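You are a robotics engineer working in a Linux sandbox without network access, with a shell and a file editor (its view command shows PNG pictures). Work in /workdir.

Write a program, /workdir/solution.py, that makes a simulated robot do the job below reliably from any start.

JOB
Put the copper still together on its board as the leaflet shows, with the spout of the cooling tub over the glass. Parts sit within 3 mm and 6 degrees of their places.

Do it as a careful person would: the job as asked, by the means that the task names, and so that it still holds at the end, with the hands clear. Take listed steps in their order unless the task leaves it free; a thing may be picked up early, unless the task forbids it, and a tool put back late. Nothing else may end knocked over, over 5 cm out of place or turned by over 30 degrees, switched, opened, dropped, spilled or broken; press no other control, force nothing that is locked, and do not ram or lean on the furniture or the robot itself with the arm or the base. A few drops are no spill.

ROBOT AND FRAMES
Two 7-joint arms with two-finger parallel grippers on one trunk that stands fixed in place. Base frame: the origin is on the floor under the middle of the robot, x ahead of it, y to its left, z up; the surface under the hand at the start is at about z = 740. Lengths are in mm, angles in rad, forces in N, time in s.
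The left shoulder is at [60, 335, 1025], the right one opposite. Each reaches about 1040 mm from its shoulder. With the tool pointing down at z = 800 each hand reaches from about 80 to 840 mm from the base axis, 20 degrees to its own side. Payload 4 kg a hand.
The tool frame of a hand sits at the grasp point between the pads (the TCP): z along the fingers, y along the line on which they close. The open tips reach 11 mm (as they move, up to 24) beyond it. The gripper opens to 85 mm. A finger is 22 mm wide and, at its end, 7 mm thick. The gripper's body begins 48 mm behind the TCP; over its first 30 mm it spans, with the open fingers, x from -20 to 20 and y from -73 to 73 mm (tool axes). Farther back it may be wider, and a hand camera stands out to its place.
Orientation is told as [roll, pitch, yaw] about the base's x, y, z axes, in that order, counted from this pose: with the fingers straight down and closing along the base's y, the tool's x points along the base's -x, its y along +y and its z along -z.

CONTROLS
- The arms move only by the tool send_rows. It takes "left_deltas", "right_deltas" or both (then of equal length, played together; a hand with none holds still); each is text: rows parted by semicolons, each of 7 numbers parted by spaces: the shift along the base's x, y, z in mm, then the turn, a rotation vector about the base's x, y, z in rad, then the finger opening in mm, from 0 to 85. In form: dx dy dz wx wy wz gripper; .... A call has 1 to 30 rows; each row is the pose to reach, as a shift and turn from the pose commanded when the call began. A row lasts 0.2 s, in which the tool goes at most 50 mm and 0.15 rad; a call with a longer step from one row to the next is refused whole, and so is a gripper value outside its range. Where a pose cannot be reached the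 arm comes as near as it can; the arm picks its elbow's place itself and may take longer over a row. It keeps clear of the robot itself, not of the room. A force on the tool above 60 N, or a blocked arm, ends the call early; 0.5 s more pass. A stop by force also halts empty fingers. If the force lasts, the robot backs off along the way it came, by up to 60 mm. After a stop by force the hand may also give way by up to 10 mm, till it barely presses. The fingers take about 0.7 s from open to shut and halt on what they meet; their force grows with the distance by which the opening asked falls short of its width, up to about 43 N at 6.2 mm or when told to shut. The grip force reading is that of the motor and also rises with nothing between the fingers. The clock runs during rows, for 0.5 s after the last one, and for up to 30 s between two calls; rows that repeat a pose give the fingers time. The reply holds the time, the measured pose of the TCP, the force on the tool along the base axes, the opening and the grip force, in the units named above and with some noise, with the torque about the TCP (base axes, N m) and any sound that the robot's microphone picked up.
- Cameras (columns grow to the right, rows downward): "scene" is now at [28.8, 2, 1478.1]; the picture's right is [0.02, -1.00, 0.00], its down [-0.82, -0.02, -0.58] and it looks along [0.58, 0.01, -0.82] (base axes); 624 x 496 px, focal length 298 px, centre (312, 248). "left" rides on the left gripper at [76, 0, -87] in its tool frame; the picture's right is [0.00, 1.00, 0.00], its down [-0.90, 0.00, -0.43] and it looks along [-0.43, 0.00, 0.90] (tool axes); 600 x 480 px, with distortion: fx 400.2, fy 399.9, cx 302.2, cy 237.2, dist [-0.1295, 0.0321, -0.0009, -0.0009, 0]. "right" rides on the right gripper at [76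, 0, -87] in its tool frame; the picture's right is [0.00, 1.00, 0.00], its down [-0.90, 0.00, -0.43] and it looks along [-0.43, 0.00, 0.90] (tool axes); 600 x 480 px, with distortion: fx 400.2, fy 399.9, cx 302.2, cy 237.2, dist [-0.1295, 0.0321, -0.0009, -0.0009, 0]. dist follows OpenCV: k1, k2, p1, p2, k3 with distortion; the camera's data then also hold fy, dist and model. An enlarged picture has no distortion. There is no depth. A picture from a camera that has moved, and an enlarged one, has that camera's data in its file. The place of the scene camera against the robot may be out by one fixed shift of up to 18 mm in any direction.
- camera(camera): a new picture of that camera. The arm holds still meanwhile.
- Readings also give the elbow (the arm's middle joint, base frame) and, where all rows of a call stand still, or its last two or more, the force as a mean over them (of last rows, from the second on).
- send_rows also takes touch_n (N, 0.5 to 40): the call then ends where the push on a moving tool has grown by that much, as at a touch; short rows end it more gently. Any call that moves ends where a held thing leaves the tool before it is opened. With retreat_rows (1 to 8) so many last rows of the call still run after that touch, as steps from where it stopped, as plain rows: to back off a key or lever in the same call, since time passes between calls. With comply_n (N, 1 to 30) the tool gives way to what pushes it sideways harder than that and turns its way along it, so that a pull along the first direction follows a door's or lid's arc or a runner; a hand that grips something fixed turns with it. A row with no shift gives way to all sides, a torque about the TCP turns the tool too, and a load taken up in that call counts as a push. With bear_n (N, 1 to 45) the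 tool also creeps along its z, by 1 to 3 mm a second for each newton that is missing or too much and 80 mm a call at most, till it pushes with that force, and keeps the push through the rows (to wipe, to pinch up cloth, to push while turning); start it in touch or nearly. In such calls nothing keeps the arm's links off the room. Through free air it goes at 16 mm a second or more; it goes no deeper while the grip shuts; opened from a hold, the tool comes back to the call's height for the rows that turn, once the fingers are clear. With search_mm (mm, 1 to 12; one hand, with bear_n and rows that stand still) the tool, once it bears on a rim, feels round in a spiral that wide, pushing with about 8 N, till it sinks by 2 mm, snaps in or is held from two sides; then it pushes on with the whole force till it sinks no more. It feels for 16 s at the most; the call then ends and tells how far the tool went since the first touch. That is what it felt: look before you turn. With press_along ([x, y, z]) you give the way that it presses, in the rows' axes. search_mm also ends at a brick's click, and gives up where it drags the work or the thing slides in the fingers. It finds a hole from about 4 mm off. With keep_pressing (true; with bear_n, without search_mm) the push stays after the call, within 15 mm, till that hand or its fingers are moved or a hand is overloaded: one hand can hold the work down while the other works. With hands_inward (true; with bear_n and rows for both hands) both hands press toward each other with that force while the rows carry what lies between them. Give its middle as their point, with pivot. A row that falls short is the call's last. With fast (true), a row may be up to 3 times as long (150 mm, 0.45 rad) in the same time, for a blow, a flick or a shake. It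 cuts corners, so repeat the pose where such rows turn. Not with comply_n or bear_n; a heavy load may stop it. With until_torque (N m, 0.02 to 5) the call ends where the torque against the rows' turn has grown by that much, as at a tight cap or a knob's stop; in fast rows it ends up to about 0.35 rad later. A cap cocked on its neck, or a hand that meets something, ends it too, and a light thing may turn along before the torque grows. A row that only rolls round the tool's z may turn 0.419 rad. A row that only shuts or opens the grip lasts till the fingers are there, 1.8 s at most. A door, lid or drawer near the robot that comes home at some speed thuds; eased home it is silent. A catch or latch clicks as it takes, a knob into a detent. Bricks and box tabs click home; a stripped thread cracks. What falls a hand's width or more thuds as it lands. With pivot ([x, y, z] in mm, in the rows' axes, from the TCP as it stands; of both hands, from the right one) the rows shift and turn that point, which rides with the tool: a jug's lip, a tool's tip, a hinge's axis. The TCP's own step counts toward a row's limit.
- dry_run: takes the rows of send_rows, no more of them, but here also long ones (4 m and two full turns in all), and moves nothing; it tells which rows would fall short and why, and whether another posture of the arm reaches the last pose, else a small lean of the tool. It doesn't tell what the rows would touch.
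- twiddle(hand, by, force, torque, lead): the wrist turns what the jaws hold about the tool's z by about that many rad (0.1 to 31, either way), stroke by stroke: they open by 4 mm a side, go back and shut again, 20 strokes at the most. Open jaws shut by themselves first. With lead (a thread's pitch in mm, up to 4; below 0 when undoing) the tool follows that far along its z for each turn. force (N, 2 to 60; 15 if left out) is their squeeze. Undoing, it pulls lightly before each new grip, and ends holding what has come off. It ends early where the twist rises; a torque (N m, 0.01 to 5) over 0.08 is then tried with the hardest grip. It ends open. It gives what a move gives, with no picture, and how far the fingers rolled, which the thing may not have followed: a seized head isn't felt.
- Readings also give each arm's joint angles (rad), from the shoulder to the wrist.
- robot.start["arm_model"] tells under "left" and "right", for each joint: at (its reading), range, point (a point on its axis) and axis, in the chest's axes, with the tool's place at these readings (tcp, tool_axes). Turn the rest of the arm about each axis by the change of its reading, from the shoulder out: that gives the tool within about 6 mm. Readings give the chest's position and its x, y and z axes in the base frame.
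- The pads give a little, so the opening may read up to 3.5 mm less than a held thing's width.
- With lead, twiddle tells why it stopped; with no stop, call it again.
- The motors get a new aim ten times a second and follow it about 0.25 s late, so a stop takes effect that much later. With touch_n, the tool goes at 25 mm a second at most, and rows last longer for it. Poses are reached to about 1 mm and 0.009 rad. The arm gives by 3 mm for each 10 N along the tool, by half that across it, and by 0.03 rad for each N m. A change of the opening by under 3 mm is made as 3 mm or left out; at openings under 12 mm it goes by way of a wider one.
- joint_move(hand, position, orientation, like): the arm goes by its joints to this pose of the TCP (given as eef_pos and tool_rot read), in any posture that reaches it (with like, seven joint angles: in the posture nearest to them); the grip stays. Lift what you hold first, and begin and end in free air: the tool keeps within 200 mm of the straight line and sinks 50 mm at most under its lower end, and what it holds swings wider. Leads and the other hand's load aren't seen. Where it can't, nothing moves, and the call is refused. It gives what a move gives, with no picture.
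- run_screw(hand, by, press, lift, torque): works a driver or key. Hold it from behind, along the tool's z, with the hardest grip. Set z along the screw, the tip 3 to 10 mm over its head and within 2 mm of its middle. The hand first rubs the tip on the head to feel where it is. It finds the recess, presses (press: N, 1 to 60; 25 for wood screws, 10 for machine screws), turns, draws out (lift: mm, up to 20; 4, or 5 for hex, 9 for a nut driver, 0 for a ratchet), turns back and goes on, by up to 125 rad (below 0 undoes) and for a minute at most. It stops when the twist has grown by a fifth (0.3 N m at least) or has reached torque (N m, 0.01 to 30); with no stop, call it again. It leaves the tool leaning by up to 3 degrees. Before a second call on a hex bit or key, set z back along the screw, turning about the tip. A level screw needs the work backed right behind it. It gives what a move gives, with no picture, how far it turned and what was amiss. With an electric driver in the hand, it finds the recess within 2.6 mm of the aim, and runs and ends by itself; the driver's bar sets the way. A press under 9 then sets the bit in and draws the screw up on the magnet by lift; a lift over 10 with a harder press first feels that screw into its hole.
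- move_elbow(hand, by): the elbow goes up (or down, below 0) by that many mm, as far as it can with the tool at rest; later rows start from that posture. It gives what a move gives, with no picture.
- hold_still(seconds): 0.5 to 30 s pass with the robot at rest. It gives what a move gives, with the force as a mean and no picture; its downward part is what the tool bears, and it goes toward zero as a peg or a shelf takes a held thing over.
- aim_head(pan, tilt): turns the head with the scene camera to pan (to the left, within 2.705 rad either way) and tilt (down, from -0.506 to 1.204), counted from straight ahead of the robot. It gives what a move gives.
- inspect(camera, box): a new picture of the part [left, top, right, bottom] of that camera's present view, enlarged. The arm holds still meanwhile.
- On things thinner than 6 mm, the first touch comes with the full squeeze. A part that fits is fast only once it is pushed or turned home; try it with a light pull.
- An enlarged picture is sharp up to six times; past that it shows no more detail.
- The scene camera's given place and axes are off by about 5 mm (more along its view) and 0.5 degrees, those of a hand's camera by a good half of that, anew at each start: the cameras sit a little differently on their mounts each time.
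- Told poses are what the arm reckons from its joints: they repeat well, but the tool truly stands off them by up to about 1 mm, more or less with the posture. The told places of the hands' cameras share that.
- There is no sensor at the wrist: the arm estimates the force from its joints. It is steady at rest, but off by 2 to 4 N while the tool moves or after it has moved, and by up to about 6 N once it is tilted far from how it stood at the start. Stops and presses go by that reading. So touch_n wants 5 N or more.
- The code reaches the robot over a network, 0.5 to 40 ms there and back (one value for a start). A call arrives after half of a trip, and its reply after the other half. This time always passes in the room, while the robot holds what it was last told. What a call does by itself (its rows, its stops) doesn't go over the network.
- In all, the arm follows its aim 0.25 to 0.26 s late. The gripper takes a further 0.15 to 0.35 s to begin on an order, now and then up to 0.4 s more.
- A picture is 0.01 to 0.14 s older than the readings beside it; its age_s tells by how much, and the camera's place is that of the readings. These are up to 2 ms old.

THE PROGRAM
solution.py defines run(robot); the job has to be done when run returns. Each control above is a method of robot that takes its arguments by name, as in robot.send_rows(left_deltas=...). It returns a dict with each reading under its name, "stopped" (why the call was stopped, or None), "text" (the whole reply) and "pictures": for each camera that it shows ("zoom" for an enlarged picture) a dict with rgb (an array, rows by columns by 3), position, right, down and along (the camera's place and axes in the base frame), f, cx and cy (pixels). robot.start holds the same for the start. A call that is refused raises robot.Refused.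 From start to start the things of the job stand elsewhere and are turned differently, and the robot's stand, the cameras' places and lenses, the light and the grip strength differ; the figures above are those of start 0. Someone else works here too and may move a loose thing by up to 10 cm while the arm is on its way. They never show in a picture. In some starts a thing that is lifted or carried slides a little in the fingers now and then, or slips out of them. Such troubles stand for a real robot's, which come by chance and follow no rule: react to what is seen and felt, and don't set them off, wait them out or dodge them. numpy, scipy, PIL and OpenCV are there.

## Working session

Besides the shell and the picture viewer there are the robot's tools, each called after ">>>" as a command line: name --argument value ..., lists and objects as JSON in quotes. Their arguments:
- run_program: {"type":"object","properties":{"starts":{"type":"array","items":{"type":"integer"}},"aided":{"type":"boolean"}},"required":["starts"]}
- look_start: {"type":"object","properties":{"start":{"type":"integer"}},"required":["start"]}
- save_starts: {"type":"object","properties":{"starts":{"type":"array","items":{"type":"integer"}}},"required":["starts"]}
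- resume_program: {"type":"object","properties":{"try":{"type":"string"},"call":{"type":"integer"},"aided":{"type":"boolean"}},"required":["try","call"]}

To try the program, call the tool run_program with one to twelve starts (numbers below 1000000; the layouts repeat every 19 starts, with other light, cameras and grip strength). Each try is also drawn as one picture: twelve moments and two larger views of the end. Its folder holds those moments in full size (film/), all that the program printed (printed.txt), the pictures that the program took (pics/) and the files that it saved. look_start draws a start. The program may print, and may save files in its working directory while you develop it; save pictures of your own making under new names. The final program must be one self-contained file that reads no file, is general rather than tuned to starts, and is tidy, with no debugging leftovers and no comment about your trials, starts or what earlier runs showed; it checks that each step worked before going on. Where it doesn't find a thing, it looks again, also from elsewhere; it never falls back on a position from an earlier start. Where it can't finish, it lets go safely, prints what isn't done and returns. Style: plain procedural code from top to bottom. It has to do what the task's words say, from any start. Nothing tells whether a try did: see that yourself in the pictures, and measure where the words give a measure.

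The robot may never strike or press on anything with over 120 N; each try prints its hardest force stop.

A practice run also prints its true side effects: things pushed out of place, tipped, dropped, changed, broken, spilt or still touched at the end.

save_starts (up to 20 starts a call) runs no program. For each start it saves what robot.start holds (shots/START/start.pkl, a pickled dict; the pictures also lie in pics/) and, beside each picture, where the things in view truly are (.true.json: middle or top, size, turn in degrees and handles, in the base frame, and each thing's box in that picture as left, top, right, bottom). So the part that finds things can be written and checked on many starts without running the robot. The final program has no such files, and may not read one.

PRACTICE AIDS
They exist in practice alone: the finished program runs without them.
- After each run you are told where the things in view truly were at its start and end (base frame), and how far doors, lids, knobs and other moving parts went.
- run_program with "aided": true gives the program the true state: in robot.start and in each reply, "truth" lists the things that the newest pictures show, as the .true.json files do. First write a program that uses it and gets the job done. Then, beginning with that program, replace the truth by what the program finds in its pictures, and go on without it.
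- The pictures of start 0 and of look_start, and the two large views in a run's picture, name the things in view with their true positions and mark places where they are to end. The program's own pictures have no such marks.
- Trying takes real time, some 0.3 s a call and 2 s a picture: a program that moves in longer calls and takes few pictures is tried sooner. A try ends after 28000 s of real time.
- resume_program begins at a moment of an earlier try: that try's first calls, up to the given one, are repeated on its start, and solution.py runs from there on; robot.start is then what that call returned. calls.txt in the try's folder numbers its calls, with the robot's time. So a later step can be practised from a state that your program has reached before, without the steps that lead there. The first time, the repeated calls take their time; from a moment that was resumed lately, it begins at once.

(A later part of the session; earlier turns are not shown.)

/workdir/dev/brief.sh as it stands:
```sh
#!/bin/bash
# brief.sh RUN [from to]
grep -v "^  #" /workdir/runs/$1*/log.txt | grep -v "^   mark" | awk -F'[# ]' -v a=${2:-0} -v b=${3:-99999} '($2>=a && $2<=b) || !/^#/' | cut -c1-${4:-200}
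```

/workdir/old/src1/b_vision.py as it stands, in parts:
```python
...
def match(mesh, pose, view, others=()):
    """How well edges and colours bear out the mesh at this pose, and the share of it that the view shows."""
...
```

>>> run_program --starts '[81,84,85,86,87,88]' --aided true

```text
start 81: the program ran to its end; ended at 1239 s after 801 calls; force stops 0; side effects: none; picture: runs/026_start81/film.png
truly, at the start (base frame, mm): still board middle [472.0, 80.0, 753.0], turned -89.0 degrees; spirit burner middle [329.0, 342.0, 758.0], turned 4.0 degrees; iron tripod middle [297.0, 508.0, 767.0], turned -148.0 degrees; iron tripod middle [422.0, -235.0, 767.0], turned -127.0 degrees; copper boiler middle [603.0, 409.0, 783.0], turned 173.0 degrees; brass sieve middle [350.0, 267.0, 759.0], turned -121.0 degrees; onion head middle [619.0, 188.0, 777.0], turned -54.0 degrees; tasting glass middle [303.0, -184.0, 762.0], turned 153.0 degrees; cooling tub middle [627.0, -328.0, 781.0], turned -147.0 degrees; copper coil middle [620.0, -146.0, 792.0], turned -60.0 degrees; swan neck middle [314.0, 79.0, 799.0], turned -97.0 degrees; dial thermometer middle [590.0, 47.0, 754.0], turned -78.0 degrees; thermometer rest middle [330.0, -60.0, 749.0], turned -90.0 degrees; pipe rest middle [314.0, 79.0, 768.0], turned -97.0 degrees; leaflet middle [826.0, 339.0, 873.0], turned -96.0 degrees
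truly, at the end (base frame, mm): still board middle [472.0, 80.0, 753.0], turned -89.0 degrees; iron tripod middle [468.0, 178.0, 785.0], turned 121.0 degrees; iron tripod middle [471.0, 23.0, 785.0], turned -148.0 degrees; copper boiler middle [470.0, 175.0, 847.0], turned 145.0 degrees; brass sieve middle [469.0, 176.0, 892.0], turned -134.0 degrees; onion head middle [469.0, 175.0, 917.0], turned -68.0 degrees; tasting glass middle [476.0, -53.0, 780.0], turned 170.0 degrees; cooling tub middle [474.0, 12.0, 845.0], turned -89.0 degrees; copper coil middle [473.0, 25.0, 868.0], turned -87.0 degrees; swan neck middle [471.0, 100.0, 957.0], turned -89.0 degrees; dial thermometer middle [470.0, 150.0, 1009.0], turned -89.0 degrees
VERDICT ok burn 0.3/0 trip 0.5/0 trip 1.1/1 boil 0.6/0 siev 2.0/0 head 1.4/0 gla

start 84: the program ran to its end; ended at 1108 s after 780 calls; force stops 0; side effects: none; picture: runs/026_start84/film.png
truly, at the start (base frame, mm): still board middle [453.0, 2.0, 753.0], turned -92.0 degrees; spirit burner middle [437.0, 250.0, 758.0], turned 83.0 degrees; iron tripod middle [311.0, 324.0, 767.0], turned -171.0 degrees; iron tripod middle [351.0, -278.0, 767.0], turned 104.0 degrees; copper boiler middle [473.0, 463.0, 783.0], turned 109.0 degrees; brass sieve middle [592.0, 50.0, 759.0], turned -165.0 degrees; onion head middle [613.0, -128.0, 777.0], turned -74.0 degrees; tasting glass middle [416.0, -408.0, 762.0], turned -7.0 degrees; cooling tub middle [607.0, -400.0, 781.0], turned -156.0 degrees; copper coil middle [576.0, -255.0, 792.0], turned 103.0 degrees; swan neck middle [339.0, 38.0, 799.0], turned -90.0 degrees; dial thermometer middle [430.0, -503.0, 754.0], turned 47.0 degrees; pipe rest middle [339.0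, 38.0, 768.0], turned -90.0 degrees; thermometer rest middle [330.0, -160.0, 749.0], turned -90.0 degrees
truly, at the end (base frame, mm): still board middle [453.0, 3.0, 753.0], turned -92.0 degrees; spirit burner middle [457.0, 98.0, 776.0], turned 65.0 degrees; iron tripod middle [455.0, 100.0, 785.0], turned 118.0 degrees; iron tripod middle [451.0, -49.0, 785.0], turned 88.0 degrees; copper boiler middle [456.0, 97.0, 847.0], turned 61.0 degrees; brass sieve middle [456.0, 97.0, 892.0], turned -167.0 degrees; onion head middle [457.0, 97.0, 917.0], turned -164.0 degrees; tasting glass middle [448.0, -129.0, 780.0], turned -26.0 degrees; cooling tub middle [451.0, -66.0, 845.0], turned -93.0 degrees; copper coil middle [451.0, -54.0, 868.0], turned -91.0 degrees; swan neck middle [454.0, 21.0, 958.0], turned -93.0 degrees; dial thermometer middle [456.0, 71.0, 1009.0], turned -92.0 degrees
VERDICT ok burn 0.7/0 trip 1.2/0 trip 0.7/0 boil 1.1/0 siev 1.4/0 head 1.3/0 gla

start 85: the program ran to its end; ended at 832 s after 645 calls; force stops 0; side effects: none; picture: runs/026_start85/film.png
truly, at the start (base frame, mm): still board middle [415.0, -14.0, 753.0], turned -90.0 degrees; spirit burner middle [340.0, 441.0, 758.0], turned -91.0 degrees; iron tripod middle [369.0, 235.0, 767.0], turned 10.0 degrees; iron tripod middle [347.0, -473.0, 767.0], turned 77.0 degrees; copper boiler middle [535.0, 361.0, 783.0], turned -160.0 degrees; brass sieve middle [358.0, 351.0, 759.0], turned 64.0 degrees; onion head middle [579.0, 185.0, 777.0], turned -100.0 degrees; tasting glass middle [300.0, -286.0, 762.0], turned 123.0 degrees; cooling tub middle [516.0, -536.0, 781.0], turned -75.0 degrees; copper coil middle [562.0, -169.0, 792.0], turned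 -100.0 degrees; swan neck middle [273.0, -49.0, 799.0], turned -93.0 degrees; dial thermometer middle [536.0, -266.0, 754.0], turned -85.0 degrees; pipe rest middle [273.0, -49.0, 768.0], turned -93.0 degrees; cider bottle middle [830.0, -470.0, 890.0], turned -133.0 degrees; thermometer rest middle [280.0, -210.0, 749.0], turned -90.0 degrees; cider bottle middle [800.0, -580.0, 890.0], turned -129.0 degrees
truly, at the end (base frame, mm): still board middle [415.0, -14.0, 753.0], turned -90.0 degrees; iron tripod middle [419.0, 81.0, 785.0], turned -1.0 degrees; iron tripod middle [414.0, -66.0, 785.0], turned 90.0 degrees; copper boiler middle [415.0, 81.0, 847.0], turned 156.0 degrees; brass sieve middle [415.0, 80.0, 892.0], turned -10.0 degrees; onion head middle [415.0, 80.0, 917.0], turned -119.0 degrees; tasting glass middle [413.0, -148.0, 780.0], turned 138.0 degrees; cooling tub middle [413.0, -83.0, 845.0], turned -90.0 degrees; copper coil middle [415.0, -69.0, 868.0], turned -90.0 degrees; swan neck middle [415.0, 5.0, 958.0], turned -90.0 degrees; dial thermometer middle [415.0, 54.0, 1009.0], turned -88.0 degrees
VERDICT ok burn 0.0/0 trip 0.4/1 trip 1.2/0 boil 0.5/0 siev 1.4/0 head 1.1/0 gla

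start 86: the program ran to its end; ended at 3206 s after 1551 calls; force stops 0; side effects: none; picture: runs/026_start86/film.png
truly, at the start (base frame, mm): still board middle [448.0, 133.0, 753.0], turned -88.0 degrees; spirit burner middle [418.0, 588.0, 758.0], turned -101.0 degrees; iron tripod middle [350.0, 384.0, 767.0], turned -156.0 degrees; iron tripod middle [412.0, -185.0, 767.0], turned 152.0 degrees; copper boiler middle [551.0, 566.0, 783.0], turned -141.0 degrees; brass sieve middle [375.0, 506.0, 759.0], turned -124.0 degrees; onion head middle [595.0, 308.0, 777.0], turned 112.0 degrees; tasting glass middle [513.0, -344.0, 762.0], turned -61.0 degrees; cooling tub middle [571.0, -162.0, 781.0], turned 96.0 degrees; copper coil middle [630.0, 52.0, 792.0], turned -175.0 degrees; swan neck middle [307.0, 127.0, 799.0], turned -97.0 degrees; dial thermometer middle [291.0, -239.0, 754.0], turned -105.0 degrees; leaflet middle [799.0, 421.0, 873.0], turned -87.0 degrees; thermometer rest middle [330.0, -60.0, 749.0], turned -90.0 degrees; pipe rest middle [307.0, 127.0, 768.0], turned -97.0 degrees; cider bottle middle [880.0, -320.0, 890.0], turned -133.0 degrees
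truly, at the end (base frame, mm): still board middle [448.0, 133.0, 753.0], turned -88.0 degrees; iron tripod middle [443.0, 231.0, 785.0], turned 122.0 degrees; iron tripod middle [448.0, 76.0, 785.0], turned -148.0 degrees; copper boiler middle [445.0, 228.0, 847.0], turned 176.0 degrees; onion head middle [445.0, 227.0, 917.0], turned 100.0 degrees; tasting glass middle [453.0, 0.0, 780.0], turned -28.0 degrees; cooling tub middle [451.0, 65.0, 845.0], turned -88.0 degrees; copper coil middle [450.0, 78.0, 868.0], turned -88.0 degrees; swan neck middle [448.0, 153.0, 957.0], turned -88.0 degrees; dial thermometer middle [446.0, 202.0, 1009.0], turned -89.0 degrees
VERDICT ok burn 0.3/0 trip 0.2/0 trip 1.1/0 boil 0.6/0 siev 1.1/0 head 1.1/0 gla

start 87: the program ran to its end; ended at 757 s after 609 calls; force stops 0; side effects: none; picture: runs/026_start87/film.png
truly, at the start (base frame, mm): still board middle [412.0, -16.0, 753.0], turned -89.0 degrees; spirit burner middle [342.0, 413.0, 758.0], turned 75.0 degrees; iron tripod middle [274.0, 238.0, 767.0], turned 83.0 degrees; iron tripod middle [419.0, -345.0, 767.0], turned -88.0 degrees; copper boiler middle [450.0, 400.0, 783.0], turned 180.0 degrees; brass sieve middle [272.0, 98.0, 759.0], turned 152.0 degrees; onion head middle [548.0, 81.0, 777.0], turned -113.0 degrees; tasting glass middle [398.0, -571.0, 762.0], turned -15.0 degrees; cooling tub middle [611.0, -366.0, 781.0], turned -16.0 degrees; copper coil middle [599.0, -88.0, 792.0], turned -52.0 degrees; swan neck middle [287.0, -55.0, 799.0], turned -85.0 degrees; dial thermometer middle [504.0, -290.0, 754.0], turned 167.0 degrees; leaflet middle [753.0, 263.0, 873.0], turned -91.0 degrees; thermometer rest middle [280.0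, -210.0, 749.0], turned -90.0 degrees; pipe rest middle [287.0, -55.0, 768.0], turned -85.0 degrees; cider bottle middle [830.0, -470.0, 890.0], turned -133.0 degrees
truly, at the end (base frame, mm): still board middle [412.0, -16.0, 753.0], turned -89.0 degrees; iron tripod middle [409.0, 82.0, 785.0], turned 121.0 degrees; iron tripod middle [417.0, -73.0, 785.0], turned -28.0 degrees; copper boiler middle [411.0, 78.0, 847.0], turned 132.0 degrees; onion head middle [410.0, 78.0, 917.0], turned -97.0 degrees; tasting glass middle [416.0, -149.0, 780.0], turned 32.0 degrees; cooling tub middle [413.0, -85.0, 845.0], turned -89.0 degrees; copper coil middle [413.0, -71.0, 868.0], turned -88.0 degrees; swan neck middle [412.0, 4.0, 957.0], turned -89.0 degrees; dial thermometer middle [411.0, 54.0, 1009.0], turned -87.0 degrees
VERDICT ok burn 1.2/0 trip 0.5/0 trip 0.9/1 boil 1.3/0 siev 1.2/0 head 1.2/0 gla

start 88: the program ran to its end; ended at 652 s after 528 calls; force stops 0; side effects: none; picture: runs/026_start88/film.png
truly, at the start (base frame, mm): still board middle [511.0, 73.0, 753.0], turned -94.0 degrees; spirit burner middle [630.0, 300.0, 758.0], turned 81.0 degrees; iron tripod middle [388.0, 336.0, 767.0], turned 72.0 degrees; iron tripod middle [493.0, -207.0, 767.0], turned 5.0 degrees; copper boiler middle [517.0, 503.0, 783.0], turned 25.0 degrees; brass sieve middle [665.0, 201.0, 759.0], turned -146.0 degrees; onion head middle [662.0, 55.0, 777.0], turned 9.0 degrees; tasting glass middle [477.0, -375.0, 762.0], turned 81.0 degrees; cooling tub middle [609.0, -383.0, 781.0], turned 83.0 degrees; copper coil middle [639.0, -204.0, 792.0], turned -6.0 degrees; swan neck middle [348.0, 36.0, 799.0], turned -89.0 degrees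; dial thermometer middle [658.0, -50.0, 754.0], turned 26.0 degrees; pipe rest middle [348.0, 36.0, 768.0], turned -89.0 degrees; thermometer rest middle [380.0, -110.0, 749.0], turned -90.0 degrees; leaflet middle [865.0, 278.0, 873.0], turned -86.0 degrees
truly, at the end (base frame, mm): still board middle [511.0, 73.0, 753.0], turned -94.0 degrees; spirit burner middle [517.0, 168.0, 776.0], turned 65.0 degrees; iron tripod middle [521.0, 168.0, 785.0], turned -3.0 degrees; iron tripod middle [508.0, 23.0, 785.0], turned 87.0 degrees; copper boiler middle [517.0, 169.0, 847.0], turned -8.0 degrees; brass sieve middle [517.0, 170.0, 892.0], turned -149.0 degrees; onion head middle [517.0, 170.0, 917.0], turned 21.0 degrees; tasting glass middle [502.0, -59.0, 780.0], turned 122.0 degrees; cooling tub middle [507.0, 6.0, 845.0], turned -93.0 degrees; copper coil middle [508.0, 19.0, 868.0], turned -93.0 degrees; swan neck middle [512.0, 95.0, 957.0], turned -93.0 degrees; dial thermometer middle [514.0, 145.0, 1009.0], turned -93.0 degrees
VERDICT BAD ['thermometer'] burn 0.7/0 trip 0.5/1 trip 1.4/1 boil 1.5/0 siev 2.5
```

```bash
cd /workdir; for s in 81 84 85 86 87 88; do echo "== $s"; grep -h "VERDICT\|PRINT\|DROP" runs/026_start$s/log.txt | cut -c1-220; done
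```

```text
== 81
DROPS thermometer
#449 PRINT Trying again: the thermometer is not where it was
#470 PRINT Trying again: there is no way to move the thermometer
#495 PRINT Trying again: there is no way to move the thermometer
#515 PRINT Trying again: there is no way to move the thermometer
#609 DROP thermometer [661.0, 111.0, 806.0]
#609 PRINT Trying again: the thermometer slipped out of the fingers
#738 PRINT Trying again: the thermometer slipped out of the fingers
#801 PRINT The still is put together.
VERDICT ok burn 0.3/0 trip 0.5/0 trip 1.1/1 boil 0.6/0 siev 2.0/0 head 1.4/0 glas 1.7/0 tub 1.1/0 coil 0.7/2 neck 1.5/0 ther 1.5/0 rss 517 t 1238
== 84
DROPS thermometer
#62 PRINT Trying again: the burner is not where it was
#275 PRINT Trying again: the head slipped out of the fingers
#576 DROP thermometer [404.0, -389.0, 810.0]
#576 PRINT Trying again: the thermometer slipped out of the fingers
#653 PRINT Trying again: there is no way to move the thermometer
#780 PRINT The still is put together.
VERDICT ok burn 0.7/0 trip 1.2/0 trip 0.7/0 boil 1.1/0 siev 1.4/0 head 1.3/0 glas 1.0/0 tub 1.0/1 coil 2.2/1 neck 2.5/1 ther 1.4/0 rss 424 t 1108
== 85
DROPS thermometer
#222 PRINT Trying again: the sieve slipped out of the fingers
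#249 PRINT Trying again: the sieve is not where it was
#518 DROP thermometer [608.0, -86.0, 811.0]
#518 PRINT Trying again: the thermometer slipped out of the fingers
#569 PRINT Trying again: the thermometer slipped out of the fingers
#645 PRINT The still is put together.
VERDICT ok burn 0.0/0 trip 0.4/1 trip 1.2/0 boil 0.5/0 siev 1.4/0 head 1.1/0 glas 2.2/0 tub 2.5/0 coil 0.7/0 neck 1.7/0 ther 1.3/2 rss 360 t 832
== 86
DROPS thermometer
#456 DROP thermometer [384.0, -213.0, 811.0]
#456 PRINT Trying again: the thermometer slipped out of the fingers
#546 PRINT Trying again: there is no way to move the thermometer
#575 PRINT Trying again: there is no way to move the thermometer
#599 PRINT Trying again: there is no way to move the thermometer
#642 PRINT Trying again: there is no way to move the thermometer
#989 PRINT Trying again: the thermometer is nowhere to be seen
#1047 PRINT Trying again: there is no way to move the thermometer
#1166 PRINT Trying again: the thermometer is not where it was
#1212 PRINT Trying again: the thermometer is not where it was
#1237 PRINT Trying again: there is no way to move the thermometer
#1351 PRINT Trying again: there is no way to move the thermometer
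#1407 PRINT Trying again: the thermometer is not where it was
#1551 PRINT The still is put together.
VERDICT ok burn 0.3/0 trip 0.2/0 trip 1.1/0 boil 0.6/0 siev 1.1/0 head 1.1/0 glas 0.4/0 tub 0.9/0 coil 0.7/0 neck 1.6/0 ther 0.9/1 rss 539 t 3206
== 87
DROPS thermometer
#73 PRINT Trying again: the burner slipped out of the fingers
#531 DROP thermometer [587.0, -118.0, 812.0]
#531 PRINT Trying again: the thermometer slipped out of the fingers
#609 PRINT The still is put together.
VERDICT ok burn 1.2/0 trip 0.5/0 trip 0.9/1 boil 1.3/0 siev 1.2/0 head 1.2/0 glas 1.7/0 tub 0.7/0 coil 0.7/1 neck 1.4/0 ther 1.3/2 rss 342 t 756
== 88
DROPS thermometer
#462 DROP thermometer [645.0, 19.0, 885.0]
#462 PRINT Trying again: the thermometer slipped out of the fingers
#528 PRINT The still is put together.
VERDICT BAD ['thermometer'] burn 0.7/0 trip 0.5/1 trip 1.4/1 boil 1.5/0 siev 2.5/0 head 2.4/0 glas 0.7/0 tub 1.5/1 coil 1.4/1 neck 2.5/1 ther 3.7/1 rss 343 t 652
```

```bash
cd /workdir && dev/brief.sh 026_start88 430 999 250 | tail -40
```

```text
DROPS thermometer
mounts {'scene': ([-4.7, 11.1, 10.2], [0.9, 0.1, -0.3]), 'left': ([6.0, -1.8, -2.4], [-0.2, -0.4, -0.0]), 'right': ([1.4, 0.6, 1.3], [0.2, -0.1, -0.1])} board ([510.2, 73.5, 740.0], [0.0, 0.0, -93.4])
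rss 343
#435 PUT neck
#437 examine neck True 1 views [0.66, 0.66] ([512.2, 93.8, 908.4], [-0.0, 0.0, -93.2]) ([0.2, -1.2, 1.4], -0.0) off ([0.5, 0.4, 0.0], [-0.0, 0.0, 0.0])
   dial True [0.74] ([-0.3, -0.5, -0.0], 1.0)
#441 examine thermometer True 1 views [0.67, 0.67] ([657.7, -50.5, 740.0], [-0.0, 0.0, 26.6]) ([-0.3, -0.5, -0.0], 1.0) off 
#441 PLAN thermometer 0 left 30 depth 13 tipz 18.1 lean [0.17, 0.17] span/bend/roll/twist [[674.0, 585.0], [1.1, 1.4], [0.9, -1.6], [0.1, -0.2]]  0.5s
#449 track thermometer left True 0.65 ([658.5, -49.1, 740.0], [-0.0, -0.0, 26.3]) ([0.5, 0.9, -0.0], 0.0)
#453 track thermometer left True 0.75 ([658.9, -49.1, 740.0], [-0.0, -0.0, 26.0]) ([0.9, 0.9, -0.0], 0.0)
#460 inhand thermometer 0.72 change ([-0.5, 0.6, 0.3], [0.1, -0.1, 0.1]) ([0.6, 0.4, -0.0], -0.0)
#460 PLAN thermometer 0 left 30 depth 13 tipz 18.6 lean [0.18, 0.18] span/bend/roll/twist [[677.0, 585.0], [1.1, 1.4], [0.9, -1.6], [0.1, -0.2]]  0.1s
#462 DROP thermometer [645.0, 19.0, 885.0]
#462 PRINT Trying again: the thermometer slipped out of the fingers
#475 track pipe rest scene True 0.66 ([345.7, 35.9, 740.0], [0.0, -0.0, -89.1]) None
#475 track thermometer rest scene True 0.70 ([378.5, -110.0, 740.0], [-0.0, -0.0, -0.1]) None
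#475 review [] [0.66, 0.7, 0.58, 0.52, 0.59, 0.73, 0.49, 0.59]
#480 track thermometer rest left True 0.61 ([378.1, -108.3, 740.0], [-0.0, -0.0, 0.2]) ([-1.9, 1.7, 0.0], 90.0)
#480 seek thermometer left True 0.76 ([639.3, 5.3, 740.0], [0.0, 0.0, 0.1])
   dial True [0.65] ([-0.3, 1.1, -3.3], -0.0)
   dial True [0.47] ([-0.3, 1.4, 0.0], -1.0)
#488 examine thermometer True 2 views [0.66, 0.66, 0.66, 0.67, 0.67] ([639.7, 4.4, 740.0], [0.0, 0.0, -34.8]) ([-0.3, 1.4, 0.0], -1.0) off 
#488 PLAN thermometer 0 left 30 depth 13 tipz 18.0 lean [0.0, 0.0] span/bend/roll/twist [[671.0, 589.0], [1.2, 1.4], [1.0, -0.2], [0.0, -0.0]]  0.5s
#492 track thermometer left True 0.66 ([641.0, 4.8, 740.0], [0.0, 0.0, -34.8]) ([1.0, 1.8, 0.0], -1.0)
#496 track thermometer left True 0.75 ([641.3, 4.6, 740.0], [-0.0, 0.0, -34.6]) ([1.3, 1.6, 0.0], -1.0)
#503 inhand thermometer 0.79 change ([-0.5, 0.8, -0.2], [1.2, -0.1, 0.0]) ([1.2, 1.8, 0.6], -1.0)
#503 PLAN thermometer 0 left 30 depth 13 tipz 17.2 lean [0.0, 0.02] span/bend/roll/twist [[674.0, 589.0], [1.2, 1.4], [1.0, -0.2], [0.0, -0.0]]  0.1s
#507 inhand thermometer 0.70 change ([-0.2, 0.4, 0.2], [0.5, 0.1, -0.1]) ([0.3, -0.9, 0.3], -1.0)
#509 still 0.46 change ([-1.1, -0.4, 0.0], [-0.0, 0.0, -0.4]) ([-0.7, 2.5, -0.0], 0.0)
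#517 PUT thermometer
   dial True [0.76] ([0.3, -0.6, 0.8], 0.0)
#519 examine thermometer True 1 views [0.72, 0.72] ([514.3, 144.4, 995.8], [0.0, -0.0, -92.6]) ([0.3, -0.6, 0.8], 0.0) off ([-0.0, -0.3, 0.0], [0.0, 0.0, 1.0])
#528 track pipe rest scene True 0.66 ([345.7, 35.9, 740.0], [0.0, -0.0, -89.1]) None
#528 track thermometer rest scene True 0.70 ([378.5, -110.0, 740.0], [-0.0, -0.0, -0.0]) None
#528 review [] [0.66, 0.7, 0.56, 0.53, 0.59, 0.72, 0.49, 0.57, 0.6]
#528 PRINT The still is put together.
VERDICT BAD ['thermometer'] burn 0.7/0 trip 0.5/1 trip 1.4/1 boil 1.5/0 siev 2.5/0 head 2.4/0 glas 0.7/0 tub 1.5/1 coil 1.4/1 neck 2.5/1 ther 3.7/1 rss 343 t 652
real 826 s
```

```bash
cd /workdir && dev/brief.sh 026_start88 55 470 250 | grep "still\|inhand\|PLAN\|off (" | sed 's/span.*//; s/views \[[^]]*\]//' | awk '/PLAN/{h=$0; next} /inhand/{i=$0; next} /still/{print h; print i} {print}' | cut -c1-190
```

```text
#74 PLAN burner 0 left 45.5 depth 6 tipz 11.9 lean [0.0, 0.0] 
#78 inhand burner 0.62 change ([-0.6, 0.3, -0.0], [0.0, 0.0, 0.1]) ([-1.4, -0.4, 0.5], -83.0)
#80 still 0.53 change ([0.3, -0.5, -0.0], [0.0, -0.0, 0.2]) ([-1.3, 0.2, -0.0], 1.0)
#90 examine burner True 1  ([515.4, 167.4, 758.0], [-0.0, -0.0, -18.3]) ([-1.6, -0.6, -0.0], -83.0) off ([0.7, 0.5, 0.0], [0.0, 0.0, 74.9])
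#109 PLAN tripod 1 0 left 8.1 depth 8 tipz 30.6 lean [0.18, 0.17] 
#113 inhand tripod 1 0.67 change ([-0.4, 0.2, 0.4], [0.1, -0.1, 0.0]) ([-1.7, -0.3, -0.8], -0.0)
#115 still 0.46 change ([-0.2, 0.4, 0.0], [0.0, -0.0, -0.1]) ([-1.0, 0.4, -0.0], 1.0)
#125 examine tripod 1 True 1  ([515.9, 168.4, 758.0], [0.0, -0.0, -3.3]) ([-0.6, 0.3, -0.0], -0.0) off ([0.4, 0.2, 0.0], [0.0, 0.0, -0.0])
#146 PLAN tripod 2 0 right 8.1 depth 8 tipz 29.8 lean [0.0, 0.0] 
#150 inhand tripod 2 0.74 change ([-0.4, -0.2, -0.2], [-0.1, 0.0, -0.1]) ([-0.0, -1.5, 1.2], 1.0)
#152 still 0.65 change ([0.8, 0.5, -0.0], [-0.0, -0.0, -0.1]) ([-0.5, -0.4, -0.0], 1.0)
#162 examine tripod 2 True 1  ([507.1, 17.3, 758.0], [0.0, 0.0, 86.4]) ([-0.6, -2.1, 0.0], 0.0) off ([0.1, -0.4, -0.0], [0.0, 0.0, 119.8])
#184 PLAN boiler 0 left 58 depth 7 tipz 67.3 lean [0.01, 0.01] 
#188 inhand boiler 0.62 change ([-0.4, 0.3, -0.2], [-0.0, -0.0, 0.2]) ([-1.6, -0.3, -0.1], -26.0)
#190 still 0.58 change ([-1.8, -0.6, 0.0], [-0.0, -0.0, 0.1]) ([-1.0, 1.4, -0.0], 1.0)
#200 examine boiler True 1  ([516.7, 168.9, 804.5], [-0.0, -0.0, -33.3]) ([-0.3, -0.1, 0.5], -25.0) off ([0.3, 1.2, 0.0], [0.0, 0.0, 59.9])
#219 PLAN sieve 0 left 13 depth 16.5 tipz 21.4 lean [0.0, 0.0] 
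#223 inhand sieve 0.63 change ([0.2, -0.3, -0.1], [0.2, -0.0, -0.1]) ([-0.8, -1.1, 0.4], 146.0)
#225 still 0.54 change ([-0.5, -0.2, 0.0], [0.0, -0.0, 0.1]) ([-1.1, 1.9, -0.0], 1.0)
#235 examine sieve True 1  ([515.7, 169.2, 874.0], [-0.0, 0.0, -3.5]) ([-1.3, -0.8, 1.0], 145.0) off ([0.5, 0.5, 0.0], [0.0, 0.0, 89.7])
#259 PLAN head 0 left 24 depth 10 tipz 60.8 lean [0.17, 0.18] 
#264 inhand head 0.62 change ([-0.1, 0.0, 0.3], [0.1, 0.1, 0.1]) ([-1.6, -1.3, 0.3], -9.0)
#266 still 0.54 change ([0.1, -0.3, -0.0], [-0.0, -0.0, -0.0]) ([-1.4, 1.7, -0.0], 1.0)
#276 examine head True 1  ([515.4, 169.3, 880.5], [-0.0, -0.0, 11.2]) ([-1.6, -0.7, 0.5], -10.0) off ([0.2, 0.4, 0.0], [0.0, -0.0, 104.5])
#297 PLAN glass 0 right 39 depth 5 tipz 20.2 lean [0.0, 0.0] 
#301 inhand glass 0.56 change ([-0.5, -0.1, 0.2], [0.4, -0.1, 0.0]) ([0.4, -2.3, 0.5], -80.0)
#303 still 0.55 change ([2.2, 1.0, -0.0], [-0.0, -0.0, -0.2]) ([-0.6, -0.5, -0.0], 1.0)
#313 examine glass True 1  ([502.7, -60.0, 758.0], [-0.0, 0.0, 42.2]) ([0.7, -1.0, 0.0], -80.0) off ([-0.3, 0.3, -0.0], [0.0, -0.0, 135.6])
#332 PLAN tub 0 right 5.2 depth 7 tipz 50.6 lean [0.05, 0.06] 
#337 inhand tub 0.70 change ([-0.1, -0.1, 0.2], [0.2, -0.0, -1.5]) ([0.1, -0.7, 2.1], -0.0)
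#339 still 0.54 change ([-0.8, 0.1, 0.0], [-0.0, -0.0, 0.3]) ([-0.4, 0.2, -0.0], 1.0)
#357 examine tub True 3  ([507.6, 19.2, 804.5], [-0.0, 0.0, -92.8]) ([-0.1, -0.3, 1.5], 0.0) off ([-0.9, -0.0, -0.0], [-0.0, 0.0, 0.3])
#385 PLAN coil 0 right 24 depth 69.4 tipz 76.5 lean [0.0, 0.01] 
#390 inhand coil 0.56 change ([0.3, -0.8, 0.2], [-0.0, -0.1, 0.1]) ([0.3, -0.5, 1.5], -0.0)
#392 still 0.58 change ([0.3, 0.3, -0.0], [0.0, -0.0, -0.0]) ([-0.1, -0.1, -0.0], 1.0)
#402 examine coil True 1  ([507.5, 17.9, 816.7], [0.0, 0.0, -92.8]) ([-0.5, -0.1, 0.7], 0.0) off ([0.2, -0.4, -0.0], [0.0, 0.0, 0.4])
#421 PLAN neck 0 right 11.5 depth 12.3 tipz 50.8 lean [0.17, 0.17] 
#425 inhand neck 0.72 change ([-0.0, 0.2, -0.3], [-0.1, 0.1, -0.0]) ([0.0, -1.1, 2.5], 0.0)
#427 still 0.62 change ([-1.4, -0.3, 0.0], [0.0, -0.0, -0.1]) ([-0.3, 1.4, -0.0], 1.0)
#437 examine neck True 1  ([512.2, 93.8, 908.4], [-0.0, 0.0, -93.2]) ([0.2, -1.2, 1.4], -0.0) off ([0.5, 0.4, 0.0], [-0.0, 0.0, 0.0])
```

```bash
cd /workdir && grep -h VERDICT runs/02[0-6]*/log.txt | cut -c1-170
```

```text
VERDICT ok burn 0.4/0 trip 1.0/0 trip 0.1/1 boil 1.0/0 siev 2.1/0 head 1.0/0 glas 0.8/0 tub 0.9/0 coil 0.7/0 neck 1.7/0 ther 2.0/1 rss 342 t 635
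VERDICT ok burn 0.1/0 trip 0.2/1 trip 0.5/0 boil 0.5/0 siev 1.3/0 head 1.4/0 glas 0.8/0 tub 1.0/1 coil 1.3/1 neck 2.4/0 ther 2.0/0 rss 328 t 634
VERDICT ok burn 0.3/0 trip 1.2/0 trip 0.4/0 boil 1.7/0 siev 1.9/0 head 1.4/0 glas 0.6/0 tub 1.8/1 coil 0.7/0 neck 2.2/0 ther 2.5/2 rss 343 t 720
VERDICT ok burn 0.3/0 trip 0.8/0 trip 0.7/0 boil 2.0/0 siev 1.2/0 head 0.8/0 glas 1.1/0 tub 0.8/0 coil 0.7/3 neck 1.4/0 ther 1.0/2 rss 346 t 671
VERDICT ok burn 2.1/0 trip 1.1/0 trip 0.3/1 boil 1.3/0 siev 1.5/0 head 2.2/0 glas 0.3/0 tub 0.5/4 coil 0.8/1 neck 1.9/1 ther 2.5/0 rss 329 t 719
VERDICT BAD ['neck', 'thermometer'] burn 0.3/0 trip 1.2/0 trip 0.9/0 boil 1.2/0 siev 1.7/0 head 1.4/0 glas 1.0/0 tub 1.1/1 coil 0.7/0 neck 209.2/82 ther 352.2/53 rss 350 
VERDICT BAD ['glass', 'tub', 'coil', 'neck', 'thermometer'] burn 1.0/0 trip 1.6/0 trip 1.2/0 boil 1.4/0 siev 1.7/0 head 1.4/0 glas 27.4/73 tub 387.3/59 coil 238.3/28 neck
VERDICT ok burn 1.0/0 trip 0.2/0 trip 1.2/0 boil 1.1/0 siev 1.4/0 head 0.5/0 glas 1.0/0 tub 0.7/0 coil 1.2/1 neck 1.4/0 ther 0.8/0 rss 331 t 1550
VERDICT BAD ['sieve', 'head', 'glass', 'tub', 'coil', 'neck', 'thermometer'] burn 0.0/0 trip 0.2/0 trip 1.7/0 boil 1.1/0 siev 208.8/119 head 300.0/0 glas 543.3/0 tub 463.
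VERDICT BAD ['neck', 'thermometer'] burn 1.3/0 trip 0.4/0 trip 0.4/0 boil 0.8/0 siev 1.5/0 head 1.3/0 glas 0.4/0 tub 0.8/1 coil 0.7/1 neck 221.5/95 ther 629.8/139 rss 324
VERDICT BAD ['thermometer'] burn 0.0/0 trip 1.4/0 trip 0.4/0 boil 2.1/0 siev 1.4/0 head 1.1/0 glas 0.0/0 tub 0.7/0 coil 0.7/0 neck 2.0/1 ther 392.5/178 rss 343 t 908
VERDICT BAD ['neck', 'thermometer'] burn 1.0/0 trip 0.7/1 trip 1.6/0 boil 0.6/0 siev 1.5/0 head 0.8/0 glas 1.0/0 tub 0.8/1 coil 0.7/1 neck 925.7/64 ther 532.7/17 rss 351 
VERDICT BAD ['neck', 'thermometer'] burn 1.2/0 trip 0.5/0 trip 0.9/0 boil 0.6/0 siev 1.2/0 head 1.3/0 glas 1.2/0 tub 0.7/1 coil 1.3/0 neck 262.3/139 ther 437.9/104 rss 32
VERDICT ok burn 0.7/0 trip 1.4/0 trip 1.4/1 boil 1.5/0 siev 1.7/0 head 1.5/0 glas 1.4/0 tub 0.8/1 coil 1.4/2 neck 1.8/1 ther 2.9/2 rss 325 t 808
VERDICT BAD ['thermometer'] burn 0.3/0 trip 0.8/0 trip 0.2/0 boil 1.3/0 siev 1.4/0 head 2.1/0 glas 0.4/0 tub 0.8/1 coil 2.2/0 neck 2.5/0 ther 304.8/90 rss 521 t 3106
VERDICT BAD ['thermometer'] burn 1.3/0 trip 1.5/1 trip 1.3/0 boil 1.7/0 siev 2.2/0 head 2.1/0 glas 2.0/0 tub 1.3/1 coil 2.9/2 neck 2.5/1 ther 988.6/180 rss 534 t 3286
VERDICT ok burn 0.8/0 trip 0.5/0 trip 1.2/0 boil 0.9/0 siev 1.3/0 head 0.9/0 glas 0.9/0 tub 1.1/0 coil 0.9/0 neck 1.4/0 ther 1.0/6 rss 345 t 644
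VERDICT BAD ['thermometer'] burn 0.7/0 trip 0.5/1 trip 0.9/0 boil 1.3/0 siev 1.1/0 head 1.2/0 glas 1.0/0 tub 1.5/2 coil 1.6/0 neck 1.8/1 ther 1.5/10 rss 333 t 1440
VERDICT BAD ['tripod 1', 'tripod 2', 'boiler', 'sieve', 'head', 'glass', 'tub', 'coil', 'neck', 'thermometer'] burn 1.3/0 trip 376.2/29 trip 262.3/22 boil 276.6/0 siev 20
VERDICT ok burn 0.3/0 trip 0.5/0 trip 1.1/1 boil 0.6/0 siev 2.0/0 head 1.4/0 glas 1.7/0 tub 1.1/0 coil 0.7/2 neck 1.5/0 ther 1.5/0 rss 517 t 1238
VERDICT ok burn 0.7/0 trip 1.2/0 trip 0.7/0 boil 1.1/0 siev 1.4/0 head 1.3/0 glas 1.0/0 tub 1.0/1 coil 2.2/1 neck 2.5/1 ther 1.4/0 rss 424 t 1108
VERDICT ok burn 0.0/0 trip 0.4/1 trip 1.2/0 boil 0.5/0 siev 1.4/0 head 1.1/0 glas 2.2/0 tub 2.5/0 coil 0.7/0 neck 1.7/0 ther 1.3/2 rss 360 t 832
VERDICT ok burn 0.3/0 trip 0.2/0 trip 1.1/0 boil 0.6/0 siev 1.1/0 head 1.1/0 glas 0.4/0 tub 0.9/0 coil 0.7/0 neck 1.6/0 ther 0.9/1 rss 539 t 3206
VERDICT ok burn 1.2/0 trip 0.5/0 trip 0.9/1 boil 1.3/0 siev 1.2/0 head 1.2/0 glas 1.7/0 tub 0.7/0 coil 0.7/1 neck 1.4/0 ther 1.3/2 rss 342 t 756
VERDICT BAD ['thermometer'] burn 0.7/0 trip 0.5/1 trip 1.4/1 boil 1.5/0 siev 2.5/0 head 2.4/0 glas 0.7/0 tub 1.5/1 coil 1.4/1 neck 2.5/1 ther 3.7/1 rss 343 t 652
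```

```bash
cd /workdir && export OMP_NUM_THREADS=1 && sed -n 1,60p dev/dl.py | cut -c1-220; cat > dev/t44.py <<'E'
"""relative error of the still against the held part, in the tool's level frame"""
import glob,re,ast,collections,numpy as np
R=collections.defaultdict(list); H=collections.defaultdict(list); Bd=collections.defaultdict(list); RUN=collections.defaultdict(list)
for f in sorted(glob.glob('/workdir/runs/02[0-6]*/log.txt')):
    yaw=None; ih=None
    for l in open(f):
        m=re.match(r'  #\d+ ([lr]) \d+ rows .*-> (\[[^]]*\]) (\[[^]]*\])',l)
        if m: yaw=ast.literal_eval(m[3])[2]; hand=m[1]
        m=re.match(r'#\d+ inhand (\S+( \d)?) \S+ change .*\) \((\[[^]]*\]), \S+\)$',l)
        if m: ih=(m[1].rstrip(' 12'),np.array(ast.literal_eval(m[3])))
        elif ' inhand ' in l: ih=None
        m=re.match(r'#\d+ still \S+ change .*\) \((\[[^]]*\]), \S+\)$',l)
        if m and ih:
            b=np.array(ast.literal_eval(m[1])); c,s=np.cos(yaw),np.sin(yaw); M=np.array([[-c,-s],[-s,c]])
            if np.abs(b).max()>8 or np.abs(ih[1]).max()>8: continue
            R[ih[0]].append(M@(b-ih[1])[:2]); H[ih[0]].append(np.r_[M@ih[1][:2],ih[1][2]]); Bd[ih[0]].append(M@b[:2]); RUN[f[14:25],hand].append(M@(b-ih[1])[:2])
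for k in R: print('%-12s'%k,len(R[k]),'rel',np.mean(R[k],0).round(2),np.std(R[k],0).round(2),'hand',np.mean(H[k],0).round(2),np.std(H[k],0).round(2),'board',np.mean(Bd[k],0).round(2),np.std(Bd[k],0).round(2))
a=np.array([np.mean(v,0) for v in RUN.values() if len(v)>3]); print('per run and hand: sd of means',a.std(0).round(2),'within',np.mean([np.std(v,0) for v in RUN.values() if len(v)>3],0).round(2))
E
python dev/t44.py
```

```text
import sys,pickle,glob,json; sys.path.insert(0,'/workdir/dev')
import still as S
from still import *
from rect import mont
np.set_printoptions(precision=2,suppress=True,linewidth=200)
KIND={'still board':'board','spirit burner':'burner','iron tripod':'tripod','copper boiler':'boiler','brass sieve':'sieve','onion head':'head','tasting glass':'glass','cooling tub':'tub','copper coil':'coil','swan neck':
def tp(t):
    k=KIND.get(t['name'],t['name']); P=frame([*t['centre'][:2],t['foot_top_z'][0]],[0,0,np.radians(t['yaw'])])
    return k,P@frame([{'tub':-13.5,'tripod':-3.6}.get(k,0),0,0])
def draw(v,items,gamma=0.75):
    rgb=np.asarray(v['picture']['rgb']); sc=rgb.shape[1]/v['size'][0]
    im=np.ascontiguousarray((255*(rgb/255)**gamma).astype(np.uint8))
    for n,(m,P) in enumerate(items):
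        pts=outline(m,P,v,[x for j,x in enumerate(items) if j!=n],count=600)[0]
        for p in (pixels(v,place(inv(eye(v))@P,pts))+0.5)*sc-0.5: cv2.circle(im,(int(p[0]*16),int(p[1]*16)),11,(0,255,255),-1,cv2.LINE_AA,4)
    return im
SURV=sorted(glob.glob('/workdir/runs/011_*/views.pkl')+glob.glob('/workdir/runs/012_*/views.pkl'))
def stitch(pics,f=900.):
    c=pics[0]; H,W=c['rgb'].shape[:2]
    lo=np.array([-min(c['cx']/c['f'],1.2),-0.68]); hi=np.array([min(c['cx']/c['f'],1.2),0.5]); size=((hi-lo)*f).astype(int); cx,cy=-lo*f
    out=np.zeros((size[1],size[0],3),np.uint8)
    for p in pics:
        s=f/p['f']; M=np.array([[s,0,cx-0.5-s*(p['cx']-0.5)],[0,s,cy-0.5-s*(p['cy']-0.5)]])
        cv2.warpAffine(np.ascontiguousarray(p['rgb']),M,tuple(map(int,size)),out,cv2.INTER_CUBIC,cv2.BORDER_TRANSPARENT)
    return dict(c,rgb=out,f=f,cx=cx,cy=cy)
burner       30 rel [ 0.16 -0.07] [0.69 0.4 ] hand [0.11 0.02 0.18] [0.75 0.73 0.51] board [ 0.28 -0.04] [0.73 0.64]
tripod       60 rel [ 0.26 -0.18] [0.68 0.59] hand [-0.04 -0.02  1.03] [0.79 0.89 1.07] board [ 0.22 -0.2 ] [0.76 0.79]
boiler       29 rel [ 0.05 -0.1 ] [0.83 0.64] hand [0.32 0.06 0.49] [0.65 0.71 0.6 ] board [ 0.37 -0.05] [0.7  0.79]
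sieve        28 rel [-0.08 -0.11] [0.86 0.68] hand [ 0.39 -0.15  0.51] [0.52 0.61 0.45] board [ 0.31 -0.26] [0.84 0.78]
head         28 rel [-0.39  0.04] [1.05 0.8 ] hand [ 0.59 -0.11  0.45] [0.76 0.8  0.85] board [ 0.2  -0.07] [0.87 0.85]
tub          28 rel [-0.13 -0.13] [0.55 0.51] hand [0.17 0.01 0.97] [0.88 0.77 0.77] board [ 0.04 -0.12] [0.86 0.7 ]
coil         27 rel [-0.31 -0.1 ] [0.76 0.52] hand [ 0.24 -0.16  0.81] [0.94 0.38 0.75] board [-0.07 -0.26] [0.87 0.59]
neck         25 rel [-0.78  0.11] [1.56 1.48] hand [ 0.82 -0.71  1.51] [1.44 0.7  1.25] board [ 0.04 -0.6 ] [1.12 1.71]
thermometer  19 rel [0.12 0.27] [1.34 1.24] hand [0.17 0.06 0.84] [0.87 1.45 1.16] board [0.29 0.33] [1.28 1.5 ]
glass        26 rel [0.07 0.21] [0.79 0.64] hand [-0.26 -0.15  0.51] [1.   0.56 0.7 ] board [-0.19  0.06] [0.99 0.77]
per run and hand: sd of means [0.58 0.45] within [0.65 0.53]
```

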